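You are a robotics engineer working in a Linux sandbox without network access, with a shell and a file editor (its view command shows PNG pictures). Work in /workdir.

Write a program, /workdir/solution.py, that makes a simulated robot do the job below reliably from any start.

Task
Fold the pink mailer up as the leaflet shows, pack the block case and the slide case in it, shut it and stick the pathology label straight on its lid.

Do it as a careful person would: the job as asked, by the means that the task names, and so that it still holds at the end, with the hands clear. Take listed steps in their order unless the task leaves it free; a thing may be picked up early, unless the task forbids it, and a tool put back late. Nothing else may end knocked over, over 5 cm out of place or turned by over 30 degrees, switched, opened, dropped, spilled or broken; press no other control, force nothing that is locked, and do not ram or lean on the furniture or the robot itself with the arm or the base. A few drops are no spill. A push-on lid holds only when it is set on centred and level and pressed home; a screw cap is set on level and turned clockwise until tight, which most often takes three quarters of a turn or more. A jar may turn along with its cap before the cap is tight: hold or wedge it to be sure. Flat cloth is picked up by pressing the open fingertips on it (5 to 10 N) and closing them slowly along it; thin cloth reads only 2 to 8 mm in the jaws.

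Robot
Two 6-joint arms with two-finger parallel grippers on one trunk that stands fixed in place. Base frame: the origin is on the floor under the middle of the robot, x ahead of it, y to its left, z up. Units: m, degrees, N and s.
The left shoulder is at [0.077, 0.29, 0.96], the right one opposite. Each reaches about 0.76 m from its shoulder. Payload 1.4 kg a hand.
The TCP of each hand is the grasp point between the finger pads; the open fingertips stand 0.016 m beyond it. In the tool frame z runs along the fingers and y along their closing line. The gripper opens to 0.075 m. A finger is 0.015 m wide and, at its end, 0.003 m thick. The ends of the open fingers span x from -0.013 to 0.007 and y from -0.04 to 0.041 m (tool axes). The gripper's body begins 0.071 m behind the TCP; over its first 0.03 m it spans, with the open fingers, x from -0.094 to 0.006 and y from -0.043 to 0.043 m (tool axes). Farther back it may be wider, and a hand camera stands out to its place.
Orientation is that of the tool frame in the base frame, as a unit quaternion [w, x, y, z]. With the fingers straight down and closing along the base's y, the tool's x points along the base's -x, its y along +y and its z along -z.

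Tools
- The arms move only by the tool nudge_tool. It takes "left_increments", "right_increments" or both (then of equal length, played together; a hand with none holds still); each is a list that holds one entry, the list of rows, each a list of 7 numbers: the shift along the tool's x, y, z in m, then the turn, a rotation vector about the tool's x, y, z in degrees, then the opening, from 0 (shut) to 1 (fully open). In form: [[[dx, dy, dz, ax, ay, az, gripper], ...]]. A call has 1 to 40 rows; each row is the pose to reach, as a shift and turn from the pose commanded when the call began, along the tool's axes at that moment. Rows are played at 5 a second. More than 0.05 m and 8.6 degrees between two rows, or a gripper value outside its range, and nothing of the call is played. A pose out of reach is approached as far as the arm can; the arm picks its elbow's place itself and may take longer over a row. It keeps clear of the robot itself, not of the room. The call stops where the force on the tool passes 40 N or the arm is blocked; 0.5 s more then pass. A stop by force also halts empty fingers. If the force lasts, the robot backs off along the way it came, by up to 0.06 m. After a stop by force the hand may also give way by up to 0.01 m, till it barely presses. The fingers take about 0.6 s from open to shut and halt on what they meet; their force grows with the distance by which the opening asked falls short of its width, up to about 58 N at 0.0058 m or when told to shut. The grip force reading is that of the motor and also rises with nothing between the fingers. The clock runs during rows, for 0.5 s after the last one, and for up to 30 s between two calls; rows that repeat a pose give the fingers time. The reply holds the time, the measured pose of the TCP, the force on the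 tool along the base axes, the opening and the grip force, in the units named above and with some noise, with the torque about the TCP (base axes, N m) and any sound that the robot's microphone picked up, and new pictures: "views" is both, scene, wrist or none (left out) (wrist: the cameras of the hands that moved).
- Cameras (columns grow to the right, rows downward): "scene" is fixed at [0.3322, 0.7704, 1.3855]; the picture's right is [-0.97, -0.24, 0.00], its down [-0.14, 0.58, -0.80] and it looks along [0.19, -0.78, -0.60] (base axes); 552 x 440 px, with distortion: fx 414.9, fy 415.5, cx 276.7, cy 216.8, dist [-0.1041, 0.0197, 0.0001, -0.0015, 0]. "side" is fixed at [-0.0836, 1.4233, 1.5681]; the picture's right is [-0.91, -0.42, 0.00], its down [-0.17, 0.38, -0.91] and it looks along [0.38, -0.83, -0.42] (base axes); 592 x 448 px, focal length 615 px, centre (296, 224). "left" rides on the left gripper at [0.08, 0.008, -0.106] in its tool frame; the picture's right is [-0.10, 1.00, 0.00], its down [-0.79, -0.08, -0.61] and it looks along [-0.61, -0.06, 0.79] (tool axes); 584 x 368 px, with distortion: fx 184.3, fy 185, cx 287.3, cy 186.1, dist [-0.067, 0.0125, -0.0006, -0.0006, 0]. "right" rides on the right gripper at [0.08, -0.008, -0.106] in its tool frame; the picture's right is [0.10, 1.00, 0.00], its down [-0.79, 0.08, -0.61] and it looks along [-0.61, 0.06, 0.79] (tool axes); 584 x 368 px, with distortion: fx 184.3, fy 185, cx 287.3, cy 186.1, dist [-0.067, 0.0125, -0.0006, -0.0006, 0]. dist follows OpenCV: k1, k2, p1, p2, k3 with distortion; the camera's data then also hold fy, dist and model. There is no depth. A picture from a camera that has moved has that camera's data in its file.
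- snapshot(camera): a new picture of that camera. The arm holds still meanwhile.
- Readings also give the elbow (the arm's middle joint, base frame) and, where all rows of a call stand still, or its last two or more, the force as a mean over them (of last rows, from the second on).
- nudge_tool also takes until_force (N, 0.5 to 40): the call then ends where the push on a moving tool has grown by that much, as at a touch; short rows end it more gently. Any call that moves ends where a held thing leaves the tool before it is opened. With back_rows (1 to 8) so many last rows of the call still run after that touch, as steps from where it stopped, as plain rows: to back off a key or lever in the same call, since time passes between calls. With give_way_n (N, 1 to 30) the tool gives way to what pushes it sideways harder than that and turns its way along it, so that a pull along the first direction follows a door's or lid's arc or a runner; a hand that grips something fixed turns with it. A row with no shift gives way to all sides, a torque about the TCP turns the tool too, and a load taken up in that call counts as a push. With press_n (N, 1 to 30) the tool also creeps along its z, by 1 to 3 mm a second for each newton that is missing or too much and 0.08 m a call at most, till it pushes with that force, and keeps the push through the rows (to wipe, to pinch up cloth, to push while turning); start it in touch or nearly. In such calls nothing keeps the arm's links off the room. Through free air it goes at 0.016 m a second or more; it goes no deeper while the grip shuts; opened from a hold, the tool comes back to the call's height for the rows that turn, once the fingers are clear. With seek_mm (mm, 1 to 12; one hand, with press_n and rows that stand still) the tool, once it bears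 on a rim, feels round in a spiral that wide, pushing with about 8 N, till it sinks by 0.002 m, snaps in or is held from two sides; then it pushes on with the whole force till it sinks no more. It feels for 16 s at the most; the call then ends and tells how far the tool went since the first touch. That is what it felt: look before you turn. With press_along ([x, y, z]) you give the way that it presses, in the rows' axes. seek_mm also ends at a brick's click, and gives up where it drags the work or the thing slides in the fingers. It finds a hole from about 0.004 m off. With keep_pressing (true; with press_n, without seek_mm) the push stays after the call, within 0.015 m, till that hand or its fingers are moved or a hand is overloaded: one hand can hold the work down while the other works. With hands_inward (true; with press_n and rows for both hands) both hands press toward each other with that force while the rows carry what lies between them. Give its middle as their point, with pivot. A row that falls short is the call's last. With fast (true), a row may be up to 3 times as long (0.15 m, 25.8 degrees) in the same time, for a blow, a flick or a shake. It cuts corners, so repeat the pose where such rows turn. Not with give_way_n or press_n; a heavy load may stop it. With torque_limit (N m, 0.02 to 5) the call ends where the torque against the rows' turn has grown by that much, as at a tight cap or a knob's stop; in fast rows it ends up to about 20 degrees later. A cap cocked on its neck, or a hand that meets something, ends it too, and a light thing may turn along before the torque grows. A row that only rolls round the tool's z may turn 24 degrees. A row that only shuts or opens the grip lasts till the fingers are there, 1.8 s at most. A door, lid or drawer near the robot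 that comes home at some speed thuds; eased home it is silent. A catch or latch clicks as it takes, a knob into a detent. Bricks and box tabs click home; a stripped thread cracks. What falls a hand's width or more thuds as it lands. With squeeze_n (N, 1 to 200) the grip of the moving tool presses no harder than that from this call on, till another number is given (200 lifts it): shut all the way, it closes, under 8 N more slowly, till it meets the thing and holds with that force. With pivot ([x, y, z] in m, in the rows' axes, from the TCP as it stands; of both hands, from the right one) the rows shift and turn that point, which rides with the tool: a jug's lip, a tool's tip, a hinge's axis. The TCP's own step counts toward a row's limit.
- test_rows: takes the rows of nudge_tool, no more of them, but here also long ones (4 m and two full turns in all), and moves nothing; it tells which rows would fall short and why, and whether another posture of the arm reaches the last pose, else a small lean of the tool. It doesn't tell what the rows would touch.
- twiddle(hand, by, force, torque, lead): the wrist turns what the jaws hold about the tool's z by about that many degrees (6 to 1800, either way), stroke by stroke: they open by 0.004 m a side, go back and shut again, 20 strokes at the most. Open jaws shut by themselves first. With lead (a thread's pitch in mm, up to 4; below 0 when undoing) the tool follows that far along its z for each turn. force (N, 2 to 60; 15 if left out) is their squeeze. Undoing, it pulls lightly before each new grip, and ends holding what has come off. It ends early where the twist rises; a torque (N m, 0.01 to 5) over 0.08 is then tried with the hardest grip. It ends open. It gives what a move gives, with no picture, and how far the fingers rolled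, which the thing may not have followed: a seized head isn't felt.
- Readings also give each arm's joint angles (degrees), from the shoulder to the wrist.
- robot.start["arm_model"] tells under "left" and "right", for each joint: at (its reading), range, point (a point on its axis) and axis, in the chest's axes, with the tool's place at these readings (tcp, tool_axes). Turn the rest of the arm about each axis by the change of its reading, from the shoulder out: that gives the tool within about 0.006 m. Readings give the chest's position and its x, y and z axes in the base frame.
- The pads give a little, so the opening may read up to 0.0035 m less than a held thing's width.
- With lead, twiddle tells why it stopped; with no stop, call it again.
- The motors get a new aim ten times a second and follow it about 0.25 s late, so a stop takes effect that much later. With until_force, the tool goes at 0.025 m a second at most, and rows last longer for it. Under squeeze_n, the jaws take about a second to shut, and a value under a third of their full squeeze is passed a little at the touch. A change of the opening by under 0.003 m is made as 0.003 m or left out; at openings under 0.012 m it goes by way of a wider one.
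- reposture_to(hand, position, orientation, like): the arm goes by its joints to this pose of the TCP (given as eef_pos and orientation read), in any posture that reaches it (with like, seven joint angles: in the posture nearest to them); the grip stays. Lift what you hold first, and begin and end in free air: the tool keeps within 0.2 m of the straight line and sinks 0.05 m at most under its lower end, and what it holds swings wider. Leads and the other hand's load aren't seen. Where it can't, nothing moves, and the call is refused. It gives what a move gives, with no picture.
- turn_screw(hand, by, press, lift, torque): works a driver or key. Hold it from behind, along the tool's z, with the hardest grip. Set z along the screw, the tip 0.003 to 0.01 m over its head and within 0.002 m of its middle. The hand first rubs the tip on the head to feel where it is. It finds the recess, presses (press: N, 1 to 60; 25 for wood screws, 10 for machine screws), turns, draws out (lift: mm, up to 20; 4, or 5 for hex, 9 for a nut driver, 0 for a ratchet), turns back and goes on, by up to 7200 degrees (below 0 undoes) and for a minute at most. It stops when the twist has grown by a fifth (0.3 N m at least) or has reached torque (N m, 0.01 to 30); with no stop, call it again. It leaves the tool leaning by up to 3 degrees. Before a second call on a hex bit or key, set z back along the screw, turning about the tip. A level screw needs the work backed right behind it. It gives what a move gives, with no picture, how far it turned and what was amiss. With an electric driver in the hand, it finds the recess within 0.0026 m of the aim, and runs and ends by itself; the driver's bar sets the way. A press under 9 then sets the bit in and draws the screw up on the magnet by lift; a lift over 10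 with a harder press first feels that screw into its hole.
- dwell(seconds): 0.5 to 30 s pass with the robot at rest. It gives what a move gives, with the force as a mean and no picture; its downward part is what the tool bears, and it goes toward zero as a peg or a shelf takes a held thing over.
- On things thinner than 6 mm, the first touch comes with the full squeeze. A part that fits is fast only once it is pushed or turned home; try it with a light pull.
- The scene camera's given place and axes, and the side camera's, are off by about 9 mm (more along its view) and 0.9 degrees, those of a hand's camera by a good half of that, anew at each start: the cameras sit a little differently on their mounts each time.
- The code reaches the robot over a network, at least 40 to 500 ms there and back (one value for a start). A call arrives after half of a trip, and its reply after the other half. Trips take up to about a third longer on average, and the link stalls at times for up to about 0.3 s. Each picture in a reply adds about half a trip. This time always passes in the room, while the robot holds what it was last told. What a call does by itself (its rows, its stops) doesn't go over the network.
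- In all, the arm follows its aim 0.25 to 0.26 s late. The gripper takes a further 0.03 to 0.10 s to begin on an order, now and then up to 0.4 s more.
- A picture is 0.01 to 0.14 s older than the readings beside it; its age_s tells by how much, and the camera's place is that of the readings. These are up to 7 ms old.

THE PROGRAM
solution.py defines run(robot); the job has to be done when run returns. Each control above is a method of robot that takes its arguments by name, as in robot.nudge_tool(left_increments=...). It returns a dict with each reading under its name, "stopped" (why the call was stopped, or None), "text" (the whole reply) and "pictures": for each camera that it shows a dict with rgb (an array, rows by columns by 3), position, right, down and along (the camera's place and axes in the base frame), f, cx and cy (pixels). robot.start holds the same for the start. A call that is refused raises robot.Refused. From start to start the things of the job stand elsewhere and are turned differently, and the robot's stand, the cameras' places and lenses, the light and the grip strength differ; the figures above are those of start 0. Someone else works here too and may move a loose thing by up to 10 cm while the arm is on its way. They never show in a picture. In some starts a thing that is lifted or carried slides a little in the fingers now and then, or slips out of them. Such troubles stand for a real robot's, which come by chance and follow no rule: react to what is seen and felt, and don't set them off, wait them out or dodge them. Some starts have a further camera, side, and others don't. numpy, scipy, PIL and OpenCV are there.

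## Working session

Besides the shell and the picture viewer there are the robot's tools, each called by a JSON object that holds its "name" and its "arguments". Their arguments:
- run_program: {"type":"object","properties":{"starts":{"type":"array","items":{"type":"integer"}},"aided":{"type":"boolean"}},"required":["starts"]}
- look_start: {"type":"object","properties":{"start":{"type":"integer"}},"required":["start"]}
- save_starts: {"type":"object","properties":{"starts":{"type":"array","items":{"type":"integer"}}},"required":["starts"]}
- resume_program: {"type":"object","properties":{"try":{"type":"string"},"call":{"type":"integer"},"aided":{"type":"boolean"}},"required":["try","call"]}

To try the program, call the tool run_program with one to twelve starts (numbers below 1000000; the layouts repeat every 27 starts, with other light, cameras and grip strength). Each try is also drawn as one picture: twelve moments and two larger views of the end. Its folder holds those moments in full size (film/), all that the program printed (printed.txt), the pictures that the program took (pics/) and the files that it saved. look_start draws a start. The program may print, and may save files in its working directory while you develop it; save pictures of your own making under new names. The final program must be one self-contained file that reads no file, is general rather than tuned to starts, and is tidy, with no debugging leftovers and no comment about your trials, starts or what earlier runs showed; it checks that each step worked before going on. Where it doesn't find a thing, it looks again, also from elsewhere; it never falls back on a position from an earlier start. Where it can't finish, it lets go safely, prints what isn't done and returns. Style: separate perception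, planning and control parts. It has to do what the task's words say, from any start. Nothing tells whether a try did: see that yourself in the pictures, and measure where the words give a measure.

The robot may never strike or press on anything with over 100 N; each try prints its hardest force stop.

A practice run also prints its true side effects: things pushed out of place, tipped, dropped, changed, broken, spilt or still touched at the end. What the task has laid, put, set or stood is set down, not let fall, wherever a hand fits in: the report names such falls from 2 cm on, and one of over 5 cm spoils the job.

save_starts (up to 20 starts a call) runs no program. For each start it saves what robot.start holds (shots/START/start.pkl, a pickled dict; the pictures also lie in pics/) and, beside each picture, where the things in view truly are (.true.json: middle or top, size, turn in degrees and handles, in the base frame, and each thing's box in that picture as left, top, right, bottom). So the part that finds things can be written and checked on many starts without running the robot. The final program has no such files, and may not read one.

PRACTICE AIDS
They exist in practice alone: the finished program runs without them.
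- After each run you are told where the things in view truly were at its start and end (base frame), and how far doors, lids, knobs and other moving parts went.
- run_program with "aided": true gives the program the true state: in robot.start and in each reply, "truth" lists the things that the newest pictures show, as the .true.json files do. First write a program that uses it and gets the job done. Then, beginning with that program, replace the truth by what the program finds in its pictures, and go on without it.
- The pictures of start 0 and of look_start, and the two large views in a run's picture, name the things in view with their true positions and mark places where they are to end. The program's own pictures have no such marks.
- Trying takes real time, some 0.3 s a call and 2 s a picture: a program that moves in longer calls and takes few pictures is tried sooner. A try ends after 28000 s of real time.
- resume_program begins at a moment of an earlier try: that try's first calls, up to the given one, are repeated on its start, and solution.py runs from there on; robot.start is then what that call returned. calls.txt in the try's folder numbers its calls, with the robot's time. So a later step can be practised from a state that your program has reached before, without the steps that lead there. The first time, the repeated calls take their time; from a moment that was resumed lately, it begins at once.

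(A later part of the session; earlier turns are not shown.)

```bash
cd /workdir && cat src/f_job.py
```

```text
# ----------------------------------------------------------------------------------------------
# The job
# ----------------------------------------------------------------------------------------------


class Job:
    def __init__(self, robot):
        self.arms = Arms(robot)
        self.planner = Planner(self.arms)
        self.mailer = None

    def assume(self, **angles):
        if 'FAKE' in globals(): self.arms.robot.angles.update({k.replace('_',' '):v for k,v in angles.items()}); self.look()

    def look(self):
        self.mailer = self.arms.robot.mailer()

    def turned(self, rotation):
        return self.mailer.place[:3, :3] @ rotation

    def travel(self, hand, goal, gap, then=(), load=NO_LOAD):
        self.arms.move(**{hand: self.planner.route(hand, goal, gap, self.mailer, load) + [*then]})

    def park(self, hand):
        self.travel(hand, PARK[hand], self.arms[hand].gap)

    def fit_beside(self, hand, holders, touching, works):
        """An option of the other hand's work, and a stance for this hand, that leave each other room.

        works gives the scenes of that work for each of its options."""
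        stances = {option: [Stance(OTHER[hand], *scene.way[:3]) for scene in scenes]
                   for option, scenes in works.items()}

        def trial(option, holder):
            for worker, (_, mailer, touched) in zip(stances[option], works[option]):
                yield self.planner.room(worker, mailer, holder, touched)
                yield self.planner.room(holder, mailer, worker, touching)

        option, holder = self.planner.choose(product(works, holders), trial)
        worker = self.planner.stance(OTHER[hand])
        above = Stance(hand, shifted(holder.tool, 40 * Z))
        if not worker.force.any() and min(holder.room_beside(worker), above.room_beside(worker)) < 20:
            self.park(OTHER[hand])
        return option, holder

    def hold_down(self, hand, spots, force, works, backs=(0, 15, -15), touching=FLAT_HELD):
        """Press the mailer on the table with shut fingers. Returns an option of works that leaves room."""
        sign, arm = SIDES[hand], self.arms[hand]
        holders = [Stance(hand, reaching(self.turned(aim(back, -sign * inward, sign * spin)),
                                         apply(self.mailer.place, (*spot, CARD)[:3])), 0.0, -force * Z)
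                   for spot, back, inward, spin in product(spots, backs, (30, 42, 18, 52), (0, 45, 90))]
        option, holder = self.fit_beside(hand, holders, touching, works)
        if arm.force.any():
            if max(apart(arm.goal, holder.tool)) < 8:
                self.arms.move(**{hand: [Way(force=holder.force, rows=2)]})
                return option
            self.let_up(hand)
        self.travel(hand, shifted(holder.tool, 18 * Z), 0.0,
                    then=[Way(holder.tool, step=7), Way(force=holder.force, rows=3)])
        return option

    def hold_rim(self, hand, works):
        """Press the box on the table by a side wall's top, with the rubber edge of the inner finger."""
        sign, gap = SIDES[hand], 24.0
        holders = [Stance(hand, reaching(self.turned(aim(back, -sign * inward)), apply(self.mailer.place, (78.5 * sign, y, RIM)),
                                         (6, sign * gap / 2, 16)), gap, -26 * Z)
                   for y, back, inward in product((-25, -10), (10, 20), (30, 38, 24))]
        touching = [f'{hand} {part}' for part in ('outer', 'top', 'inner', 'front ear', 'back ear', 'wing')]
        option, holder = self.fit_beside(hand, holders, touching, works)
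        self.travel(hand, backed_off(holder.tool, 25), gap, then=[Way(shifted(holder.tool, 5 * Z), step=7)])
        self.arms.settle(hand)
        self.arms.move(**{hand: [Way(shifted(holder.tool, -3 * Z), rows=3)]}); show(self, 'rim', hand)
        self.arms.move(**{hand: [Way(holder.tool, force=holder.force, rows=5)]}); show(self, 'rim', hand)
        return option

    def hold_wall(self, hand, works):
        """Hold the box by its front wall. Returns an option of works that leaves room."""
        sign, arm = SIDES[hand], self.arms[hand]
        holders = [self.planner.stance(hand)] if arm.force.any() else [
            Stance(hand, self.pinch_way(self.mailer, 'front', (x * sign, -104), aim(0, -sign * inward, spin * sign)).tool,
                   0.0, -14 * Z) for x, inward, spin in product((42, 52), (30, 42, 18), (90, -90))]
        option, holder = self.fit_beside(hand, holders, ('front',), works)
        if not arm.force.any():
            self.travel(hand, shifted(holder.tool, 40 * Z), 26.0, then=[Way(holder.tool, step=10)])
            self.arms.settle(hand)
            self.arms.move(**{hand: [Way(gap=0.0, rows=1), Way(rows=1), Way(force=holder.force, rows=2)]})
            show(self, 'holding', hand)
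        return option

    def let_up(self, hand):
        self.arms.move(hold=0, **{hand: [Way(force=NO_FORCE, rows=2), Way(shifted(self.arms[hand].goal, 25 * Z))]})

    def slide(self, target, spots, force=4.0):
        """Drag the flat blank under the shut fingers of both hands."""
        start = self.mailer.place

        def tools(share):
            place = blend(start, target, share)
            return {hand: reaching(turn(Z, -90) @ aim(20, -SIDES[hand] * 20), apply(place, (*spots[hand], CARD)))
                    for hand in HANDS}

        for hand, tool in tools(0).items():
            self.travel(hand, shifted(tool, 25 * Z), 0.0)
        self.arms.move(**{hand: [Way(tool, step=7), Way(force=-force * Z, rows=2)] for hand, tool in tools(0).items()})
        show(self, 'pressed', *HANDS)
        count = int(max(apart(tools(0)[hand], tools(1)[hand])[0] for hand in HANDS) / 8) + 2
        paths = {hand: [] for hand in HANDS}
        for step in range(count):
            before, after = tools(step / count), tools((step + 1) / count)
            for hand in HANDS:
                drag = 0.6 * unit(after[hand][:3, 3] - before[hand][:3, 3])
                paths[hand].append(Way(after[hand], force=force * (drag - Z), rows=1))
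        self.arms.move(**paths)
        show(self, 'slid', *HANDS)
        self.arms.move(**{hand: [Way(self.arms[hand].tool, force=-force * Z, rows=1), Way(force=NO_FORCE, rows=2),
                                 Way(shifted(self.arms[hand].tool, 30 * Z))] for hand in HANDS})

    def catch(self, hand, swing, push, angle):
        """Take a flat flap's edge on a finger's pad, from the table, and bend the flap up."""
        arm, length, line = self.arms[hand], swing.length, swing.outward + swing.skew
        self.travel(hand, swing.tool(length + 6, 18), swing.gap, then=[
            Way(swing.tool(length + 6, 5), step=8), Way(swing.tool(length + 6, 0), force=-3 * Z, rows=3)])
        table = swing.tip(arm.tool)[1]
        swing.foot = swing.foot + table * Z
        self.arms.move(**{hand: [Way(swing.tool(length, 0), force=-3 * Z - 2 * line, rows=3),
                                 Way(force=-3 * Z - push * line, rows=3)]})
        edge = swing.tip(arm.tool)[0]
        self.arms.move(**{hand: [swing.way(1, inward=push, load=0.3)._replace(rows=3),
                                 swing.way(6, inward=push)._replace(rows=3), swing.way(22, inward=push, step=4),
                                 swing.way((22 + angle) / 2, inward=push), swing.way(angle, inward=push)]})
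        out, up = swing.tip(arm.tool)
        print('   catch', swing.name, 'table %.1f edge %.1f r %.1f a %.1f' % (table, edge - length, np.hypot(out, up) - length, np.degrees(np.arctan2(up, out))))
        rest = rest_angle(angle)
        return [swing.way((angle + rest) / 2, inward=push / 2, load=0.5), swing.way(rest, load=0),
                Way(swing.tool(length + 6, length * sin(rest) + 2), step=9)]

    def take_deeper(self, swing, angle, depth):
        """Ways from beside a flap that has sprung back to behind it, so far up the finger."""
        rest = rest_angle(angle)
        behind = swing.rolling(rest, depth, load=0.3)
        return [Way(shifted(behind.tool, 9 * swing.outward), step=9), behind, swing.rolling(rest + 18, depth)]

    def rise(self, hand, ways, height=30):
        """Play some ways and leave upward."""
        last = [self.arms[hand].goal, *(way.tool for way in ways if way.tool is not None)][-1]
        self.arms.move(hold=0, **{hand: [*ways, Way(shifted(last, height * Z), force=NO_FORCE)]})

    def pinch_way(self, mailer, name, spot, rotation, force=NO_FORCE, step=8):
        return Way(reaching(self.turned(rotation), mailer.point(name, *spot), PAD), 0.0, force, step)

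    def raise_front(self, hand='left'):
        """Bend a front ear up so that a finger gets under it, raise the front wall there, and
        straighten the ear again, since it would jam on the side wall."""
        sign, name = SIDES[hand], f'{hand} front ear'
        ear = Swing(self.mailer, name, (128.3 * sign, -76), aim(0, -sign * LIFT_TILT), LIFT_GAP, (-25 * sign, -40))
        wall = Swing(self.mailer, 'front', (103 * sign, -111.5), aim(15, 0, 90 * sign), 70.0, (60 * sign, 22))
        pinches = [self.pinch_way(self.mailer.folded({'front': 88, name: angle}), name, (107 * sign, -101),
                                  aim(0, 0, sign * (90 + angle))) for angle in (10, -28)]
        self.hold_down(OTHER[hand], [(-25 * sign, 24)], 30, {None: [
            ear.scene(ear.way(0, inward=6), 0), wall.scene(wall.way(0, inward=6), 0), wall.scene(wall.rolling(80, 16), 80)]})
        self.rise(hand, self.catch(hand, ear, 6, 44), 25)
        peek(self, hand); show(self, 'ear', hand)
        ways = self.catch(hand, wall, 5.5, 56)
        self.arms.move(**{hand: [*ways, *self.take_deeper(wall, 56, 16), wall.rolling(62, 16), wall.rolling(80, 16),
                                 pinches[0]._replace(gap=8.0, force=self.turned(3 * Y), rows=6)]})
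        peek(self, hand); show(self, 'around', hand)
        self.arms.move(**{hand: [Way(gap=0.0, force=NO_FORCE, rows=2), Way(rows=1), pinches[1]]})
        peek(self, hand); show(self, 'rolled', hand)
        self.rise(hand, [Way(shifted(pinches[1].tool, self.turned(-15 * Y)), 45.0, rows=3)], 40)
        peek(self, hand); show(self, 'free', hand)

    def bend(self, hand, swing, depth, angle, end, stride=22):
        """Follow a fold's arc, pushing the harder the more the finger lags. Returns the angle reached."""
        arm, load = self.arms[hand], 1.0
        for _ in range(int((end - angle) / stride) + 3):
            target = min(angle + stride, end)
            self.arms.move(hold=0, **{hand: [swing.rolling(a, depth, load=load) for a in ((angle + target) / 2, target)]})
            lag = wrap(swing.bearing(arm.goal) - swing.bearing(arm.tool))
            angle, load = target - lag, np.clip(load + 0.02 * lag, 0.7, 2.6)
            print('   bend %.0f: %.0f r %.0f load %.1f ' % (target, angle, np.hypot(*swing.tip(arm.tool)), load), end=''); show(self, '', hand)
            if angle > end - 4:
                break
        return angle

    def push_over(self, hand, swings, hold, depth, angle, seconds):
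        """Fold a raised flap so far beyond square that it springs back to about square."""
        start = self.mailer.angles[swings[0].name]
        swing = hold(works={swing: [swing.scene(swing.rolling(a, depth), a) for a in (angle, 100, start)]
                            for swing in swings})
        behind = shifted(swing.rolling(start, depth).tool, 12 * swing.outward)
        self.travel(hand, backed_off(behind, depth + 15), 0.0, then=[
            Way(behind, step=10), swing.rolling(start, depth, load=0.3), swing.rolling(start + 15, depth)])
        self.bend(hand, swing, depth, start + 15, angle)
        peek(self, hand); show(self, 'folded', *HANDS)
        self.arms.wait(seconds)
        back = [swing.rolling(a, depth, step=10, load=load) for a, load in ((135, 0.6), (105, 0.2), (76, 0))]
        self.arms.move(**{hand: back + [Way(backed_off(back[-1].tool, 35))]})
        peek(self, hand); show(self, 'released', hand)

    def set_front(self, hand='left'):
        sign = SIDES[hand]
        swings = [Swing(self.mailer, 'front', (60 * sign, -114.5), aim(back, -10 * sign, 90 * sign)) for back in (15, 5)]
        self.push_over(hand, swings, partial(self.hold_down, OTHER[hand], [(-25 * sign, 24)], 30), 15, 150, 6)

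    def set_front_ear(self, hand):
        """Pinch an ear of the standing front wall and turn it in, far enough for it to stay square."""
        sign, name, wall = SIDES[hand], f'{hand} front ear', 86

        def scene(angle, spin=None, gap=0.0):
            mailer = self.mailer.folded({'front': wall, name: angle})
            rotation = aim(90 - wall, 0, sign * ((angle if spin is None else spin) - 90))
            way = self.pinch_way(mailer, name, (110 * sign, -99), rotation)
            return Scene(way._replace(gap=gap), mailer, (name, 'front'))

        start = self.mailer.angles[name]
        spin, = self.hold_down(OTHER[hand], [(-25 * sign, 24), (-50 * sign, 24)], 16, {
            (spin,): [scene(start, spin, 36), scene(90), scene(160)] for spin in (30, 40, 50)})
        around = scene(start, spin, 38).way
        self.travel(hand, backed_off(around.tool, 35), around.gap, then=[
            around, *(scene(start + share * (spin - start), spin, 17 * (1 - share)).way._replace(rows=2)
                      for share in (0, 0.5, 1)), Way(rows=1)])
        peek(self, hand); show(self, 'gripped', hand)
        self.arms.move(**{hand: [scene(angle).way for angle in np.linspace(spin, 162, 10)[1:]]})
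        peek(self, hand); show(self, 'folded', hand)
        self.arms.wait(5)
        ways = [scene(angle).way for angle in np.linspace(162, 92, 6)[1:]]
        self.rise(hand, [*ways, Way(gap=22.0, rows=1), Way(rows=1)], 35)
        peek(self, hand); show(self, 'free', hand)

    def start_back_ear(self, hand):
        sign = SIDES[hand]
        swing = Swing(self.mailer, f'{hand} back ear', (128.3 * sign, 76), aim(0, -sign * LIFT_TILT), LIFT_GAP, (-25 * sign, 40))
        self.hold_down(OTHER[hand], [(-25 * sign, 24), (-50 * sign, 24)], 24, {None: [swing.scene(swing.way(0, inward=6), 0)]})
        self.rise(hand, self.catch(hand, swing, 6, 52), 20)
        peek(self, hand); show(self, 'free', hand)

    def set_back_ear(self, hand):
        """Fold an ear of the lying back wall over, far enough for it to stay square."""
        sign = SIDES[hand]
        swings = [Swing(self.mailer, f'{hand} back ear', (128.3 * sign, 80), aim(back, -sign * 15)) for back in (15, 30)]
        self.push_over(hand, swings, partial(self.hold_down, OTHER[hand], [(-25 * sign, 24), (-50 * sign, 24)], 20), 13, 166, 3)

    def start_side(self, hand):
        """Bend a side wall up from the table, far enough for a finger to get behind it later."""
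        sign = SIDES[hand]
        swing = Swing(self.mailer, f'{hand} outer', (215 * sign, -25), aim(0, -sign * LIFT_TILT), LIFT_GAP, (-25 * sign, 10))
        if hand == 'right':
            self.hold_down(OTHER[hand], [(-25 * sign, 24), (-50 * sign, 24)], 20, {None: [swing.scene(swing.way(0, inward=5), 0)]})
        self.rise(hand, self.catch(hand, swing, 4.5, 44))
        peek(self, hand); show(self, 'free', hand)

    def raise_back(self, hand='left'):
        """Pinch a back ear and turn the back wall up by it, as far as the wrist allows.

        Returns whether the wall stands; the hand then keeps hold of it."""
        sign, name = SIDES[hand], f'{hand} back ear'
        start, ear = self.mailer.angles['back'], self.mailer.angles[name]

        def scene(wall, lean, gap=0.0):
            swung = np.interp(wall, (start, start + 30), (ear, 76)) if start > 15 else ear
            mailer = self.mailer.folded({'back': wall, name: swung})
            rotation = turn(X, wall) @ aim(lean - start, sign * (swung - 90))
            force = -np.interp(wall, (0, 50, 85), (3, 7, 11)) * Z
            way = self.pinch_way(mailer, name, (113 * sign, 91), rotation, NO_FORCE if gap else force)
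            return Scene(way._replace(gap=gap), mailer, (name,))

        def trial(lean, end):
            for way, mailer, touched in (scene(start, lean, 30), scene(end, lean)):
                yield self.planner.room(Stance(hand, *way[:3]), mailer, None, touched)

        if not self.arms[OTHER[hand]].force.any():
            self.hold_down(OTHER[hand], [(-102 * sign, 10)], 24, {None: [scene(86, start - 30)]}, (15, 25))
        lean, end = self.planner.choose(
            [(lean, min(86, start + 64 - lean)) for lean in (-14, -8, -3, 2, 8, 14, 20)], trial, enough=11)
        around, arm = scene(start, lean, 30).way, self.arms[hand]
        if arm.gap == 30:
            self.arms.move(**{hand: [around]})
        else:
            self.travel(hand, shifted(around.tool, self.turned((0, -30, 35))), around.gap, then=[around])
        self.arms.settle(hand)
        self.arms.move(**{hand: [Way(gap=0.0, rows=1), Way(rows=1)]})
        peek(self, hand); show(self, 'gripped', hand)
        self.arms.move(**{hand: [scene(wall, lean).way for wall in np.linspace(start, end, 9)]})
        peek(self, hand); show(self, 'raised', hand)
        if end < 86:
            self.arms.wait(3)
            self.arms.move(**{hand: [*(scene(wall, lean).way for wall in np.linspace(end, rest_angle(end), 4)),
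                                     Way(force=NO_FORCE, rows=1), Way(gap=30.0, rows=1), Way(rows=1)]})
            peek(self, hand); show(self, 'let go', hand)
        return end >= 86

    def roll_over(self, hand):
        """Raise a side wall and roll its inner half down over the ears until the tab locks."""
        sign = SIDES[hand]
        outer, top, inner = (f'{hand} {part}' for part in ('outer', 'top', 'inner'))
        spot, row = 198.0, -6.0

        def scene(wall, over, lean, load=1.0):
            mailer = self.mailer.folded({outer: wall, top: over / 2, inner: over / 2})
            frame = mailer.frames()[inner]
            rotation = self.turned(aim(lean * np.interp(wall, (30, 80), (0.3, 1)), -sign * np.interp(wall + over, (90, 170), (15, 0))))
            early = wall + over < 75
            point = apply(frame, (sign * (215 if early else spot), row, 0)) - 1.25 * frame[:3, 2]
            gap = np.clip(86 - sign * apply(inverse(mailer.place), point)[0] - 1.25 + np.interp(over, (90, 125), (12, 0)), 10, 70)
            gap = gap if over > 60 else 60.0
            finger = np.array([7, sign * (gap / 2 + 1.25), 16 - (215 - spot) * early])
            lever = spot - 150 if wall >= 90 else 115
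            return Scene(Way(reaching(rotation, point, finger), gap, load * crease_moment(top) / lever * frame[:3, 2], 8),
                         mailer, (outer, top, inner, f'{hand} front ear', f'{hand} back ear'))

        start, bent = self.mailer.angles[outer], self.mailer.angles[top] + self.mailer.angles[inner]
        path = [(start, bent), (start + 12, bent + 8), (45, 22), (62, 28), (78, 36), (90, 45), (90, 65), (90, 85), (90, 105),
                (90, 125), (90, 145), (90, 162), (90, 178)]

        def trial(lean):
            for wall, over in path[::-2]:
                way, mailer, touched = scene(wall, over, lean)
                yield self.planner.room(Stance(hand, *way[:3]), mailer, None, touched)

        lean, = self.planner.choose([(30,), (26,), (34,)], trial, enough=8)
        behind = shifted(scene(start, bent, lean).way.tool, self.turned(14 * sign * X))
        self.travel(hand, shifted(behind, 35 * Z), 60.0, then=[Way(behind, step=10), scene(start, bent, lean, 0.3).way])
        for part in (path[1:6], path[6:10], path[10:]):
            self.arms.move(**{hand: [scene(*point, lean).way for point in part]})
            peek(self, hand); show(self, 'roll %s' % (part[-1],), hand)

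    def lock_side(self, hand):
        """Squeeze a rolled wall lightly and slide the pads down it, which draws the tab into its slot."""
        arm, gap = self.arms[hand], 7.6
        self.arms.heard = ''
        for wanted in (15, 15, 19, 12, 19, 15):
            self.arms.move(**{hand: [Way(arm.tool, 14.0, NO_FORCE, rows=2), Way(rows=1), Way(gap=gap, rows=1), Way(rows=2)]})
            top, grip = arm.tool, arm.grip
            down = unit(top[:3, 2] - Z)
            for depth in (3, 8, 13, 19) if 6 < grip < 23 else ():
                self.arms.move(**{hand: [Way(shifted(top, depth * down), force=1.3 * grip * down, rows=3)]})
                print('gap %.1f grip %.1f' % (gap, grip), end=' '); show(self, 'dragged', hand)
                if 'click' in self.arms.heard:
                    self.arms.move(**{hand: [Way(arm.tool, 0.0, -16 * Z, rows=3)]})
                    return
                if (top[2, 3] - arm.tool[2, 3]) > 14 or np.linalg.norm(arm.felt) > 31:
                    break
            self.arms.move(**{hand: [Way(arm.tool, force=NO_FORCE, rows=3), Way(gap=14.0, rows=1), Way(top, step=8)]})
            gap += np.clip((grip - wanted) / 10, -1.5, 1.5)
        raise Failure(f'the {hand} side wall does not lock')

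    def let_go(self, hand, gap, away):
        """Ease off, open the jaws and leave."""
        self.arms.move(hold=0, **{hand: [Way(force=NO_FORCE, rows=2), Way(gap=gap, rows=1), Way(rows=1),
                                         Way(shifted(self.arms[hand].goal, away), step=14)]})

    def pack(self, name, hand='right'):
        """Take a case by its long sides and set it down on the box's floor."""
        arm, (length, width, height), spot = self.arms[hand], CASES[name], PLACES[name]
        case, gap = self.see(name), CASES[name][1] + 16
        home = self.mailer.place @ pose(turn(Z, -90), (*spot, CARD))

        def grip(tilt, lean):
            return reaching(turn(Z, 90) @ aim(lean, tilt), (9, 0, 13.5), PAD)

        def trial(*option):
            for place, opening in ((case, gap), (home, width + 12)):
                for rise in (0, 50):
                    yield self.planner.room(Stance(hand, shifted(place @ grip(*option), rise * Z), opening), self.mailer, None, ())

        held = grip(*self.planner.choose(product((0, 5, 10), (34, 30, 38)), trial, enough=8))
        self.travel(hand, shifted(case @ held, 45 * Z), gap, then=[Way(case @ held, step=10)])
        self.arms.settle(hand)
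        self.arms.move(options={'squeeze_n': 25}, **{hand: [Way(gap=0.0, rows=1), Way(rows=2)]})
        show(self, 'gripped', hand); print(arm.grip)
        held = inverse(case) @ arm.tool
        target = home @ held
        self.arms.move(hold=0, **{hand: [Way(shifted(arm.tool, 50 * Z), step=14)]})
        self.travel(hand, shifted(target, self.turned((0, -25, 90))), 0.0, load=apply(inverse(held), block_cloud(CASES[name])),
                    then=[Way(shifted(target, 70 * Z), step=12), Way(shifted(target, 10 * Z), step=12)])
        peek(self, hand); show(self, 'above', hand); print(self.see(name)[:3, 3], apply(inverse(self.mailer.place), self.see(name)[:3, 3]))
        self.arms.move(**{hand: [Way(target, step=5), Way(force=-2 * Z, rows=2)]})
        self.arms.move(hold=0, options={'squeeze_n': 200}, **{hand: [
            Way(gap=width + 12, force=NO_FORCE, rows=1), Way(rows=1), Way(shifted(target, self.turned((0, -12, 85))), step=14)]})
        peek(self, hand); show(self, 'packed', hand); print(apply(inverse(self.mailer.place), self.see(name)[:3, 3]), yaw_of(inverse(self.mailer.place) @ self.see(name)))

    def see(self, name):
        t = self.arms.robot.truth[name]
        return flat_pose(t['centre'][0] * 1e3, t['centre'][1] * 1e3, t['yaw'], t['centre'][2] * 1e3 - t['size'][2] * 500)

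    def start_tuck(self, hand='right'):
        """Pinch the tuck flap from the side and fold it, though not so far that it loses its spring."""
        sign, start = SIDES[hand], self.mailer.angles['tuck']

        def scene(angle, slant, end, rest=start, gap=0.0):
            strain = np.clip((angle - rest) / (end - rest), 0, 1)
            mailer = self.mailer.folded({'tuck': angle, 'lid': self.mailer.angles['lid'] - 9 * strain})
            frame = mailer.frames()['tuck']
            along = -sign * cos(slant) * X - sin(slant) * Y
            edge = sign * sin(slant) * X - cos(slant) * Y
            tool = reaching(np.column_stack([edge, np.cross(along, edge), along]), (54 * sign, 240, HALF_CARD), PAD)
            return Scene(Way(frame @ tool, gap, self.turned(3.3 * strain * Y), 8), mailer, ('tuck',))

        slant, end = self.hold_wall(OTHER[hand], {
            (slant, end): [scene(end, slant, end), scene(start, slant, end, gap=30)]
            for end, slant in product((88, 80, 72), (12, 22))})
        around = scene(start, slant, end, gap=30).way
        self.travel(hand, backed_off(around.tool, 45), around.gap, then=[around])
        self.arms.settle(hand)
        self.arms.move(**{hand: [Way(gap=0.0, rows=1), Way(rows=1)]})
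        peek(self, hand); show(self, 'gripped', hand)
        self.arms.move(**{hand: [scene(angle, slant, end).way for angle in np.linspace(start, end, 8)[1:]]})
        peek(self, hand); show(self, 'folded', hand)
        self.arms.wait(3)
        rest = rest_angle(end) + 4
        ways = [scene(angle, slant, end, rest).way for angle in np.linspace(end, rest, 4)[1:]]
        self.arms.move(hold=0, **{hand: [*ways, Way(gap=24.0, rows=1), Way(rows=1), Way(backed_off(ways[-1].tool, 45))]})
        peek(self, hand); show(self, 'free', hand)

    def set_wing(self, hand):
        sign = SIDES[hand]
        swings = [Swing(self.mailer, f'{hand} wing', (126.5 * sign, 168), turn(Z, sign * heading) @ aim(pitch, 0, spin * sign), sway=8)
                  for heading, pitch, spin in product((50, 40), (60, 50, 70), (90, 0))]
        self.push_over(hand, swings, partial(self.hold_wall, OTHER[hand]), 11, 168, 4)

    def follow(self, hand, parts):
        """Play the parts of a path, and after each make up for the force that was misjudged."""
        arm, extra = self.arms[hand], NO_FORCE
        for ways in parts:
            self.arms.move(hold=0, **{hand: [way._replace(force=way.force + extra) for way in ways]})
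            extra = np.clip(extra + 0.5 * TIP_STIFFNESS * (apply(arm.goal, TIP) - apply(arm.tool, TIP)), -4, 4)
            peek(self, hand); show(self, 'follow %s' % extra, *HANDS)

    def shut_lid(self, hand):
        """Straddle the tuck flap's crease, one fingertip on the flap and one on the lid, lead the flap
        in behind the front wall and press the lid home."""
        sign, on_tuck, on_lid = SIDES[hand], 39.0, 28.0
        lid, tuck = self.mailer.angles['lid'], self.mailer.angles['tuck']

        def scene(lid_angle, tuck_angle, inward, press=None):
            mailer = self.mailer.folded({'lid': lid_angle, 'tuck': tuck_angle})
            frames = Mailer(pose(), mailer.angles).frames()
            front = apply(frames['tuck'], (-22 * sign, 214 + on_tuck, 0))
            rear = apply(frames['lid'], (-22 * sign, 214 - on_lid, 0))
            pitch, gap = np.degrees(np.arctan2(*(rear - front)[:0:-1])), np.linalg.norm(rear - front)
            push = 1.1 * crease_moment('tuck') / on_tuck * np.interp(tuck_angle, (tuck - 5, 88), (0, 1))
            bear = (0.7 * crease_moment('lid') - push * (on_tuck + 99.5 * cos(tuck_angle))) / (99.5 - on_lid)
            if press:
                pitch, gap, push, bear = 32, 62.0, 0, press
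            elif pitch < 0:
                pitch, gap, bear = 0, np.interp(pitch, (-20, 0), (62, gap)), 0
            rotation = turn(X, pitch) @ aim(0, -sign * inward, 90 * sign)
            point, side = (rear, 1) if press else (front, -1)
            tool = reaching(rotation, point, (4, side * np.sign(rotation[1, 1]) * gap / 2, 16))
            force = push * frames['tuck'][:3, 2] + bear * frames['lid'][:3, 2]
            return Scene(Way(self.mailer.place @ tool, gap, self.turned(force), 7), mailer, ('tuck', 'lid', 'front'))

        inward = self.hold_rim(OTHER[hand], {inward: [scene(66, 116, inward), scene(lid, tuck, inward), scene(90, 90, inward, 8)]
                                             for inward in (25, 35, 15)})
        first = scene(lid, tuck, inward).way
        self.travel(hand, shifted(first.tool, 30 * Z), first.gap, then=[first])
        path = [[(lid + 4, (tuck + 85) / 2), (max(lid + 8, 14), 88)], [(max(lid + 10, 24), 90), (max(lid + 12, 33), 94)],
                [(34, 106)], [(36, 118)], [(40, 122)], [(50, 122)], [(58, 120)], [(65, 117)]]
        self.follow(hand, [[scene(*point, inward).way for point in part] for part in path])
        self.follow(hand, [[scene(angle, 100, inward, press).way] for angle, press in ((68, 3), (78, 4), (87, 5))])
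        for press in (6, 12):
            self.arms.move(**{hand: [scene(90, 90, inward, press).way._replace(rows=3)]})
            peek(self, hand); show(self, 'press', hand)
        self.arms.wait(8)
        self.let_up(hand)
        peek(self, hand); show(self, 'free', hand)
        self.rise(hand, [], 40)
        peek(self, hand); show(self, 'free', hand)
```

```bash
cd /workdir && cat src/a_geom.py src/c_ctl.py
```

```text
"""Fold a mailer, pack two cases in it, shut it and label it.

Lengths are in mm and angles in degrees; metres occur only where the robot is spoken to.
The mailer's frame has x to its right, y toward its lid and z up from the table.
"""
import re
from collections import namedtuple
from functools import partial
from itertools import product

import cv2
import numpy as np
from scipy.ndimage import map_coordinates
from scipy.optimize import least_squares
from scipy.spatial import cKDTree
from scipy.spatial.transform import Rotation

# ----------------------------------------------------------------------------------------------
# Geometry
# ----------------------------------------------------------------------------------------------

X, Y, Z = np.eye(3)


class Failure(Exception):
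    """A step could not be done."""


def sin(angle):
    return np.sin(np.radians(angle))


def cos(angle):
    return np.cos(np.radians(angle))


def unit(vector):
    return vector / np.maximum(np.linalg.norm(vector, axis=-1, keepdims=True), 1e-9)


def wrap(angle, period=360):
    return (angle + period / 2) % period - period / 2


def turn(axis, angle):
    """Rotation matrix about a unit axis."""
    x, y, z = axis
    cross = np.array([[0, -z, y], [z, 0, -x], [-y, x, 0]])
    return np.eye(3) + sin(angle) * cross + (1 - cos(angle)) * cross @ cross


def pose(rotation=np.eye(3), position=(0, 0, 0)):
    matrix = np.eye(4)
    matrix[:3, :3], matrix[:3, 3] = rotation, position
    return matrix


def inverse(matrix):
    return pose(matrix[:3, :3].T, -matrix[:3, :3].T @ matrix[:3, 3])


def apply(matrix, points):
    return np.asarray(points, float) @ matrix[:3, :3].T + matrix[:3, 3]


def shifted(matrix, shift):
    return pose(matrix[:3, :3], matrix[:3, 3] + shift)


def to_twist(matrix):
    return np.r_[matrix[:3, 3], Rotation.from_matrix(matrix[:3, :3]).as_rotvec(degrees=True)]


def from_twist(twist):
    return pose(turn(unit(np.asarray(twist[3:], float)), np.linalg.norm(twist[3:])), twist[:3])


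def blend(start, end, share):
    return start @ from_twist(to_twist(inverse(start) @ end) * share)


def apart(first, second):
    """Distance and angle between two poses."""
    twist = to_twist(inverse(first) @ second)
    return np.linalg.norm(twist[:3]), np.linalg.norm(twist[3:])


def flat_pose(x, y, yaw, z):
    return pose(turn(Z, yaw), (x, y, z))


def yaw_of(matrix):
    return np.degrees(np.arctan2(matrix[1, 0], matrix[0, 0]))


def outline_distance(outline, points):
    """Distance in the plane from points to a polygon, negative inside it."""
    edges = np.roll(outline, -1, 0) - outline
    offsets = points[:, None] - outline
    along = np.clip((offsets * edges).sum(2) / (edges ** 2).sum(1), 0, 1)
    distance = np.linalg.norm(offsets - along[..., None] * edges, axis=2).min(1)
    spans = (offsets[..., 1] >= 0) != (offsets[..., 1] >= edges[:, 1])
    left = (edges[:, 0] * offsets[..., 1] > edges[:, 1] * offsets[..., 0]) == (edges[:, 1] > 0)
    return np.where((spans & left).sum(1) % 2, -distance, distance)


# ----------------------------------------------------------------------------------------------
# The mailer
# ----------------------------------------------------------------------------------------------

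CARD = 3.0
HALF_CARD = CARD / 2
RIM = 66.0
SIDES = {'right': 1, 'left': -1}
Panel = namedtuple('Panel', 'parent hinge outward outline')


def build_panels():
    """Every panel as it lies in the flat blank, parents first."""
    panels = {}

    def add(name, parent, hinge, outward, outline, flip=(1, 1)):
        panels[name] = Panel(parent, np.r_[np.multiply(hinge, flip), HALF_CARD],
                             np.r_[np.multiply(outward, flip), 0], np.multiply(outline, flip) * 1.0)

    def both_halves(half):
        return half + [(-x, y) for x, y in reversed(half)]

    add('floor', None, (0, 0), (0, 1), both_halves([(83.3, -51.5), (83.3, 51.5)]))
    add('front', 'floor', (0, -51.5), (0, -1),
        both_halves([(80, -51.5), (80, -114.5), (10.5, -114.5), (8.5, -108.5), (3.5, -105)]))
    add('back', 'floor', (0, 51.5), (0, 1), both_halves([(80, 51.5), (80, 114.5)]))
    add('lid', 'back', (0, 114.5), (0, 1), both_halves([(72.3, 114.5), (72.3, 214)]))
    add('tuck', 'lid', (0, 214), (0, 1),
        both_halves([(68.3, 214), (68.3, 250), (66, 259), (58, 267.5), (48, 270.3)]))
    for side, sign in SIDES.items():
        for wall, flip in (('front', -1), ('back', 1)):
            add(f'{side} {wall} ear', wall, (80, 83), (1, 0),
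                [(80, 54.5), (124, 54.5), (128.3, 58), (128.3, 95.5), (104, 111), (80, 111.5)],
                (sign, flip))
        add(f'{side} outer', 'floor', (83.3, 0), (1, 0),
            [(83.3, -52), (146.3, -52), (146.3, 52), (83.3, 52)], (sign, 1))
        add(f'{side} top', f'{side} outer', (146.3, 0), (1, 0),
            [(146.3, -48.8), (153.1, -48.8), (153.1, 48.8), (146.3, 48.8)], (sign, 1))
        add(f'{side} inner', f'{side} top', (153.1, 0), (1, 0),
            [(153.1, -48.8), (215, -45.5), (215, 45.5), (153.1, 48.8)], (sign, 1))
        add(f'{side} wing', 'lid', (72.3, 170), (1, 0),
            [(72.3, 117), (80, 118.5), (92, 123.5), (103, 131), (116, 145), (126.5, 160),
             (126.5, 187.5), (72.3, 206.4)], (sign, 1))
    return panels


PANELS = build_panels()
CASES = {'block case': (72, 46, 20), 'slide case': (84, 32, 18)}
PLACES = {'block case': (27, 6), 'slide case': (-30, 4)}
CREASES = [name for name in PANELS if name != 'floor']


class Mailer:
    """Where the mailer stands and how far each crease is folded."""

    def __init__(self, place, angles=None):
        self.place = place
        self.angles = dict(angles or dict.fromkeys(CREASES, 0.0))

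    def folded(self, angles):
        return Mailer(self.place, {**self.angles, **angles})

    def frames(self):
        """For each panel, the pose that takes it from the flat blank to the base frame."""
        frames = {'floor': self.place}
        for name in CREASES:
            parent, hinge, (x, y, _), _ = PANELS[name]
            rotation = turn((y, -x, 0), self.angles[name])
            frames[name] = frames[parent] @ pose(rotation, hinge - rotation @ hinge)
        return frames

    def point(self, name, x, y, z=HALF_CARD):
        """A point given in the flat blank, where it now is."""
        return apply(self.frames()[name], (x, y, z))

    def distance(self, points, skip=()):
        """The least distance from some points to the card."""
        least = np.inf
        for name, frame in self.frames().items():
            if name in skip:
                continue
            outline = PANELS[name].outline
            local = apply(inverse(frame), points) - (0, 0, HALF_CARD)
            beside = np.maximum(outline.min(0) - local[:, :2], local[:, :2] - outline.max(0))
            local = local[np.maximum(beside.max(1), abs(local[:, 2])) < min(least, 40)]
            if len(local):
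                beside = np.maximum(outline_distance(outline, local[:, :2]), 0)
                least = min(least, np.hypot(beside, local[:, 2]).min())
        return min(least - HALF_CARD, 40)


# ----------------------------------------------------------------------------------------------
# Control
# ----------------------------------------------------------------------------------------------

# A place on a path: the tool's true pose, the gap of the jaws, the force that the tips are to
# exert, and the mm per row or the number of rows in which to get there. None keeps what was.
Way = namedtuple('Way', 'tool gap force step rows', defaults=(None, None, None, 20.0, None))
NO_FORCE = np.zeros(3)


def read_tool(reply, hand):
    w, x, y, z = reply[f'{hand}_orientation']
    return pose(Rotation.from_quat([x, y, z, w]).as_matrix(), np.multiply(reply[f'{hand}_eef_pos'], 1000))


class Arm:
    """One arm's readings, its last orders and what is known of its errors."""

    def __init__(self, hand, reply):
        self.hand = hand
        self.offsets = np.zeros(6)
        self.read(reply)
        self.restart(read_tool(reply, hand))
        self.gap = self.width

    def read(self, reply):
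        self.joints = solve(self.hand, read_tool(reply, self.hand))
        self.width = reply[f'{self.hand}_grip_width'] * 1000
        self.grip = reply[f'{self.hand}_grip_force']
        self.felt = np.array(reply[f'{self.hand}_ft_force'])

    def restart(self, command):
        self.command, self.goal, self.force, self.lead = command, self.tool, NO_FORCE, np.zeros(6)

    @property
    def tool(self):
        return forward(self.hand, self.joints + self.offsets)

    def expand(self, ways):
        """One (tool, gap, force) for each row."""
        rows, (tool, gap, force) = [], (self.goal, self.gap, self.force)
        for way in ways:
            end = [old if new is None else new for old, new in zip((tool, gap, force), way)]
            distance, angle = apart(tool, end[0])
            count = way.rows or max(1, int(np.ceil(max(distance / way.step, angle / 7))))
            for share in np.arange(1, count + 1) / count:
                rows.append((blend(tool, end[0], share), gap + (end[1] - gap) * share,
                             force + (end[2] - force) * share))
            tool, gap, force = end
        return rows

    def commands(self, rows):
        """The poses to order so that the soft, sticking joints follow the rows."""
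        if self.force.any():
            joints, lead = solve(self.hand, self.goal) - self.offsets, self.lead
        else:
            joints = self.joints
            lead = np.clip(solve(self.hand, self.command) - joints, -JOINT_PLAY, JOINT_PLAY)
        commands = []
        for tool, gap, force in rows:
            if joint_room(self.hand, tool) < -6:
                raise Failure(f'a pose is out of the {self.hand} arm\'s reach')
            true = solve(self.hand, tool)
            lead = np.clip(lead + 10 * (true - self.offsets - joints), -JOINT_PLAY, JOINT_PLAY)
            joints = true - self.offsets
            aim = joints + lead
            if force.any():
                aim = aim + yielding(self.hand, true, force)
            commands.append((forward(self.hand, np.clip(aim, *(JOINT_RANGE + (0.5, -0.5)).T)), gap))
        (self.goal, self.gap, self.force), self.lead = rows[-1], lead
        return commands


class Arms(dict):
    """Moves both arms along paths."""

    def __init__(self, robot):
        super().__init__({hand: Arm(hand, robot.start) for hand in HANDS})
        self.robot = robot
        self.heard = ''

    def take(self, reply):
        for arm in self.values():
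            arm.read(reply)
        self.heard += reply['text']
        return reply

    def move(self, hold=1, options=None, **paths):
        plans = {hand: self[hand].expand(ways) for hand, ways in paths.items()}
        count = max(map(len, plans.values())) + hold
        plans = {hand: self[hand].commands(rows + rows[-1:] * (count - len(rows)))
                 for hand, rows in plans.items()}
        rows = self.shortened(plans)
        for _ in range(len(rows) // 40 + 6):
            if not rows:
                return
            played = self.play(rows[:40], options or {})
            rows = rows[played:]
            rows = rows and self.shortened({hand: [row[hand] for row in rows] for hand in plans})
        raise Failure('a move was stopped again and again')

    def shortened(self, plans):
        """Rows for all hands that move, split where a step would be too long."""
        rows, last = [], {hand: self[hand].command for hand in plans}
        for steps in zip(*plans.values()):
            row = dict(zip(plans, steps))
            lengths = [apart(last[hand], row[hand][0]) for hand in row]
            parts = int(max(max(distance / 48, angle / 8.4) for distance, angle in lengths)) + 1
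            rows += [{hand: (blend(last[hand], tool, (part + 1) / parts), gap) for hand, (tool, gap) in row.items()}
                     for part in range(parts)]
            last = {hand: row[hand][0] for hand in row}
        return rows

    def play(self, rows, options):
        """Make one call. Returns how many rows are done with; card that slips off a finger stops it early."""
        increments = {}
        for hand in rows[0]:
            start = inverse(self[hand].command)
            increments[f'{hand}_increments'] = [[
                [*map(float, to_twist(start @ tool) / (1000, 1000, 1000, 1, 1, 1)),
                 float(np.clip(gap / STROKE, 0, 1))] for tool, gap in (row[hand] for row in rows)]]
            self[hand].command = rows[-1][hand][0]
        reply = self.take(self.robot.nudge_tool(**increments, **options))
        slipped = re.search(r'row (\d+).*held thing left', reply['stopped'] or '')
        if slipped:
            for hand in rows[0]:
                self[hand].command = read_tool(reply, hand)
            return int(slipped[1]) - 1
        if reply['stopped'] or 'out of reach' in reply['text']:
            for hand in rows[0]:
                self[hand].restart(read_tool(reply, hand))
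            raise Failure(f'a move was cut short: {reply["stopped"] or "out of reach"}')
        return len(rows)

    def settle(self, *hands, within=1.0):
        """Repeat the goal until the readings agree with it."""
        for _ in range(3):
            off = [hand for hand in hands if
                   np.linalg.norm(apply(self[hand].tool, TIP) - apply(self[hand].goal, TIP)) > within]
            if not off:
                break
            self.move(**{hand: [Way()] for hand in off})

    def wait(self, seconds):
        self.take(self.robot.dwell(seconds=seconds))
```

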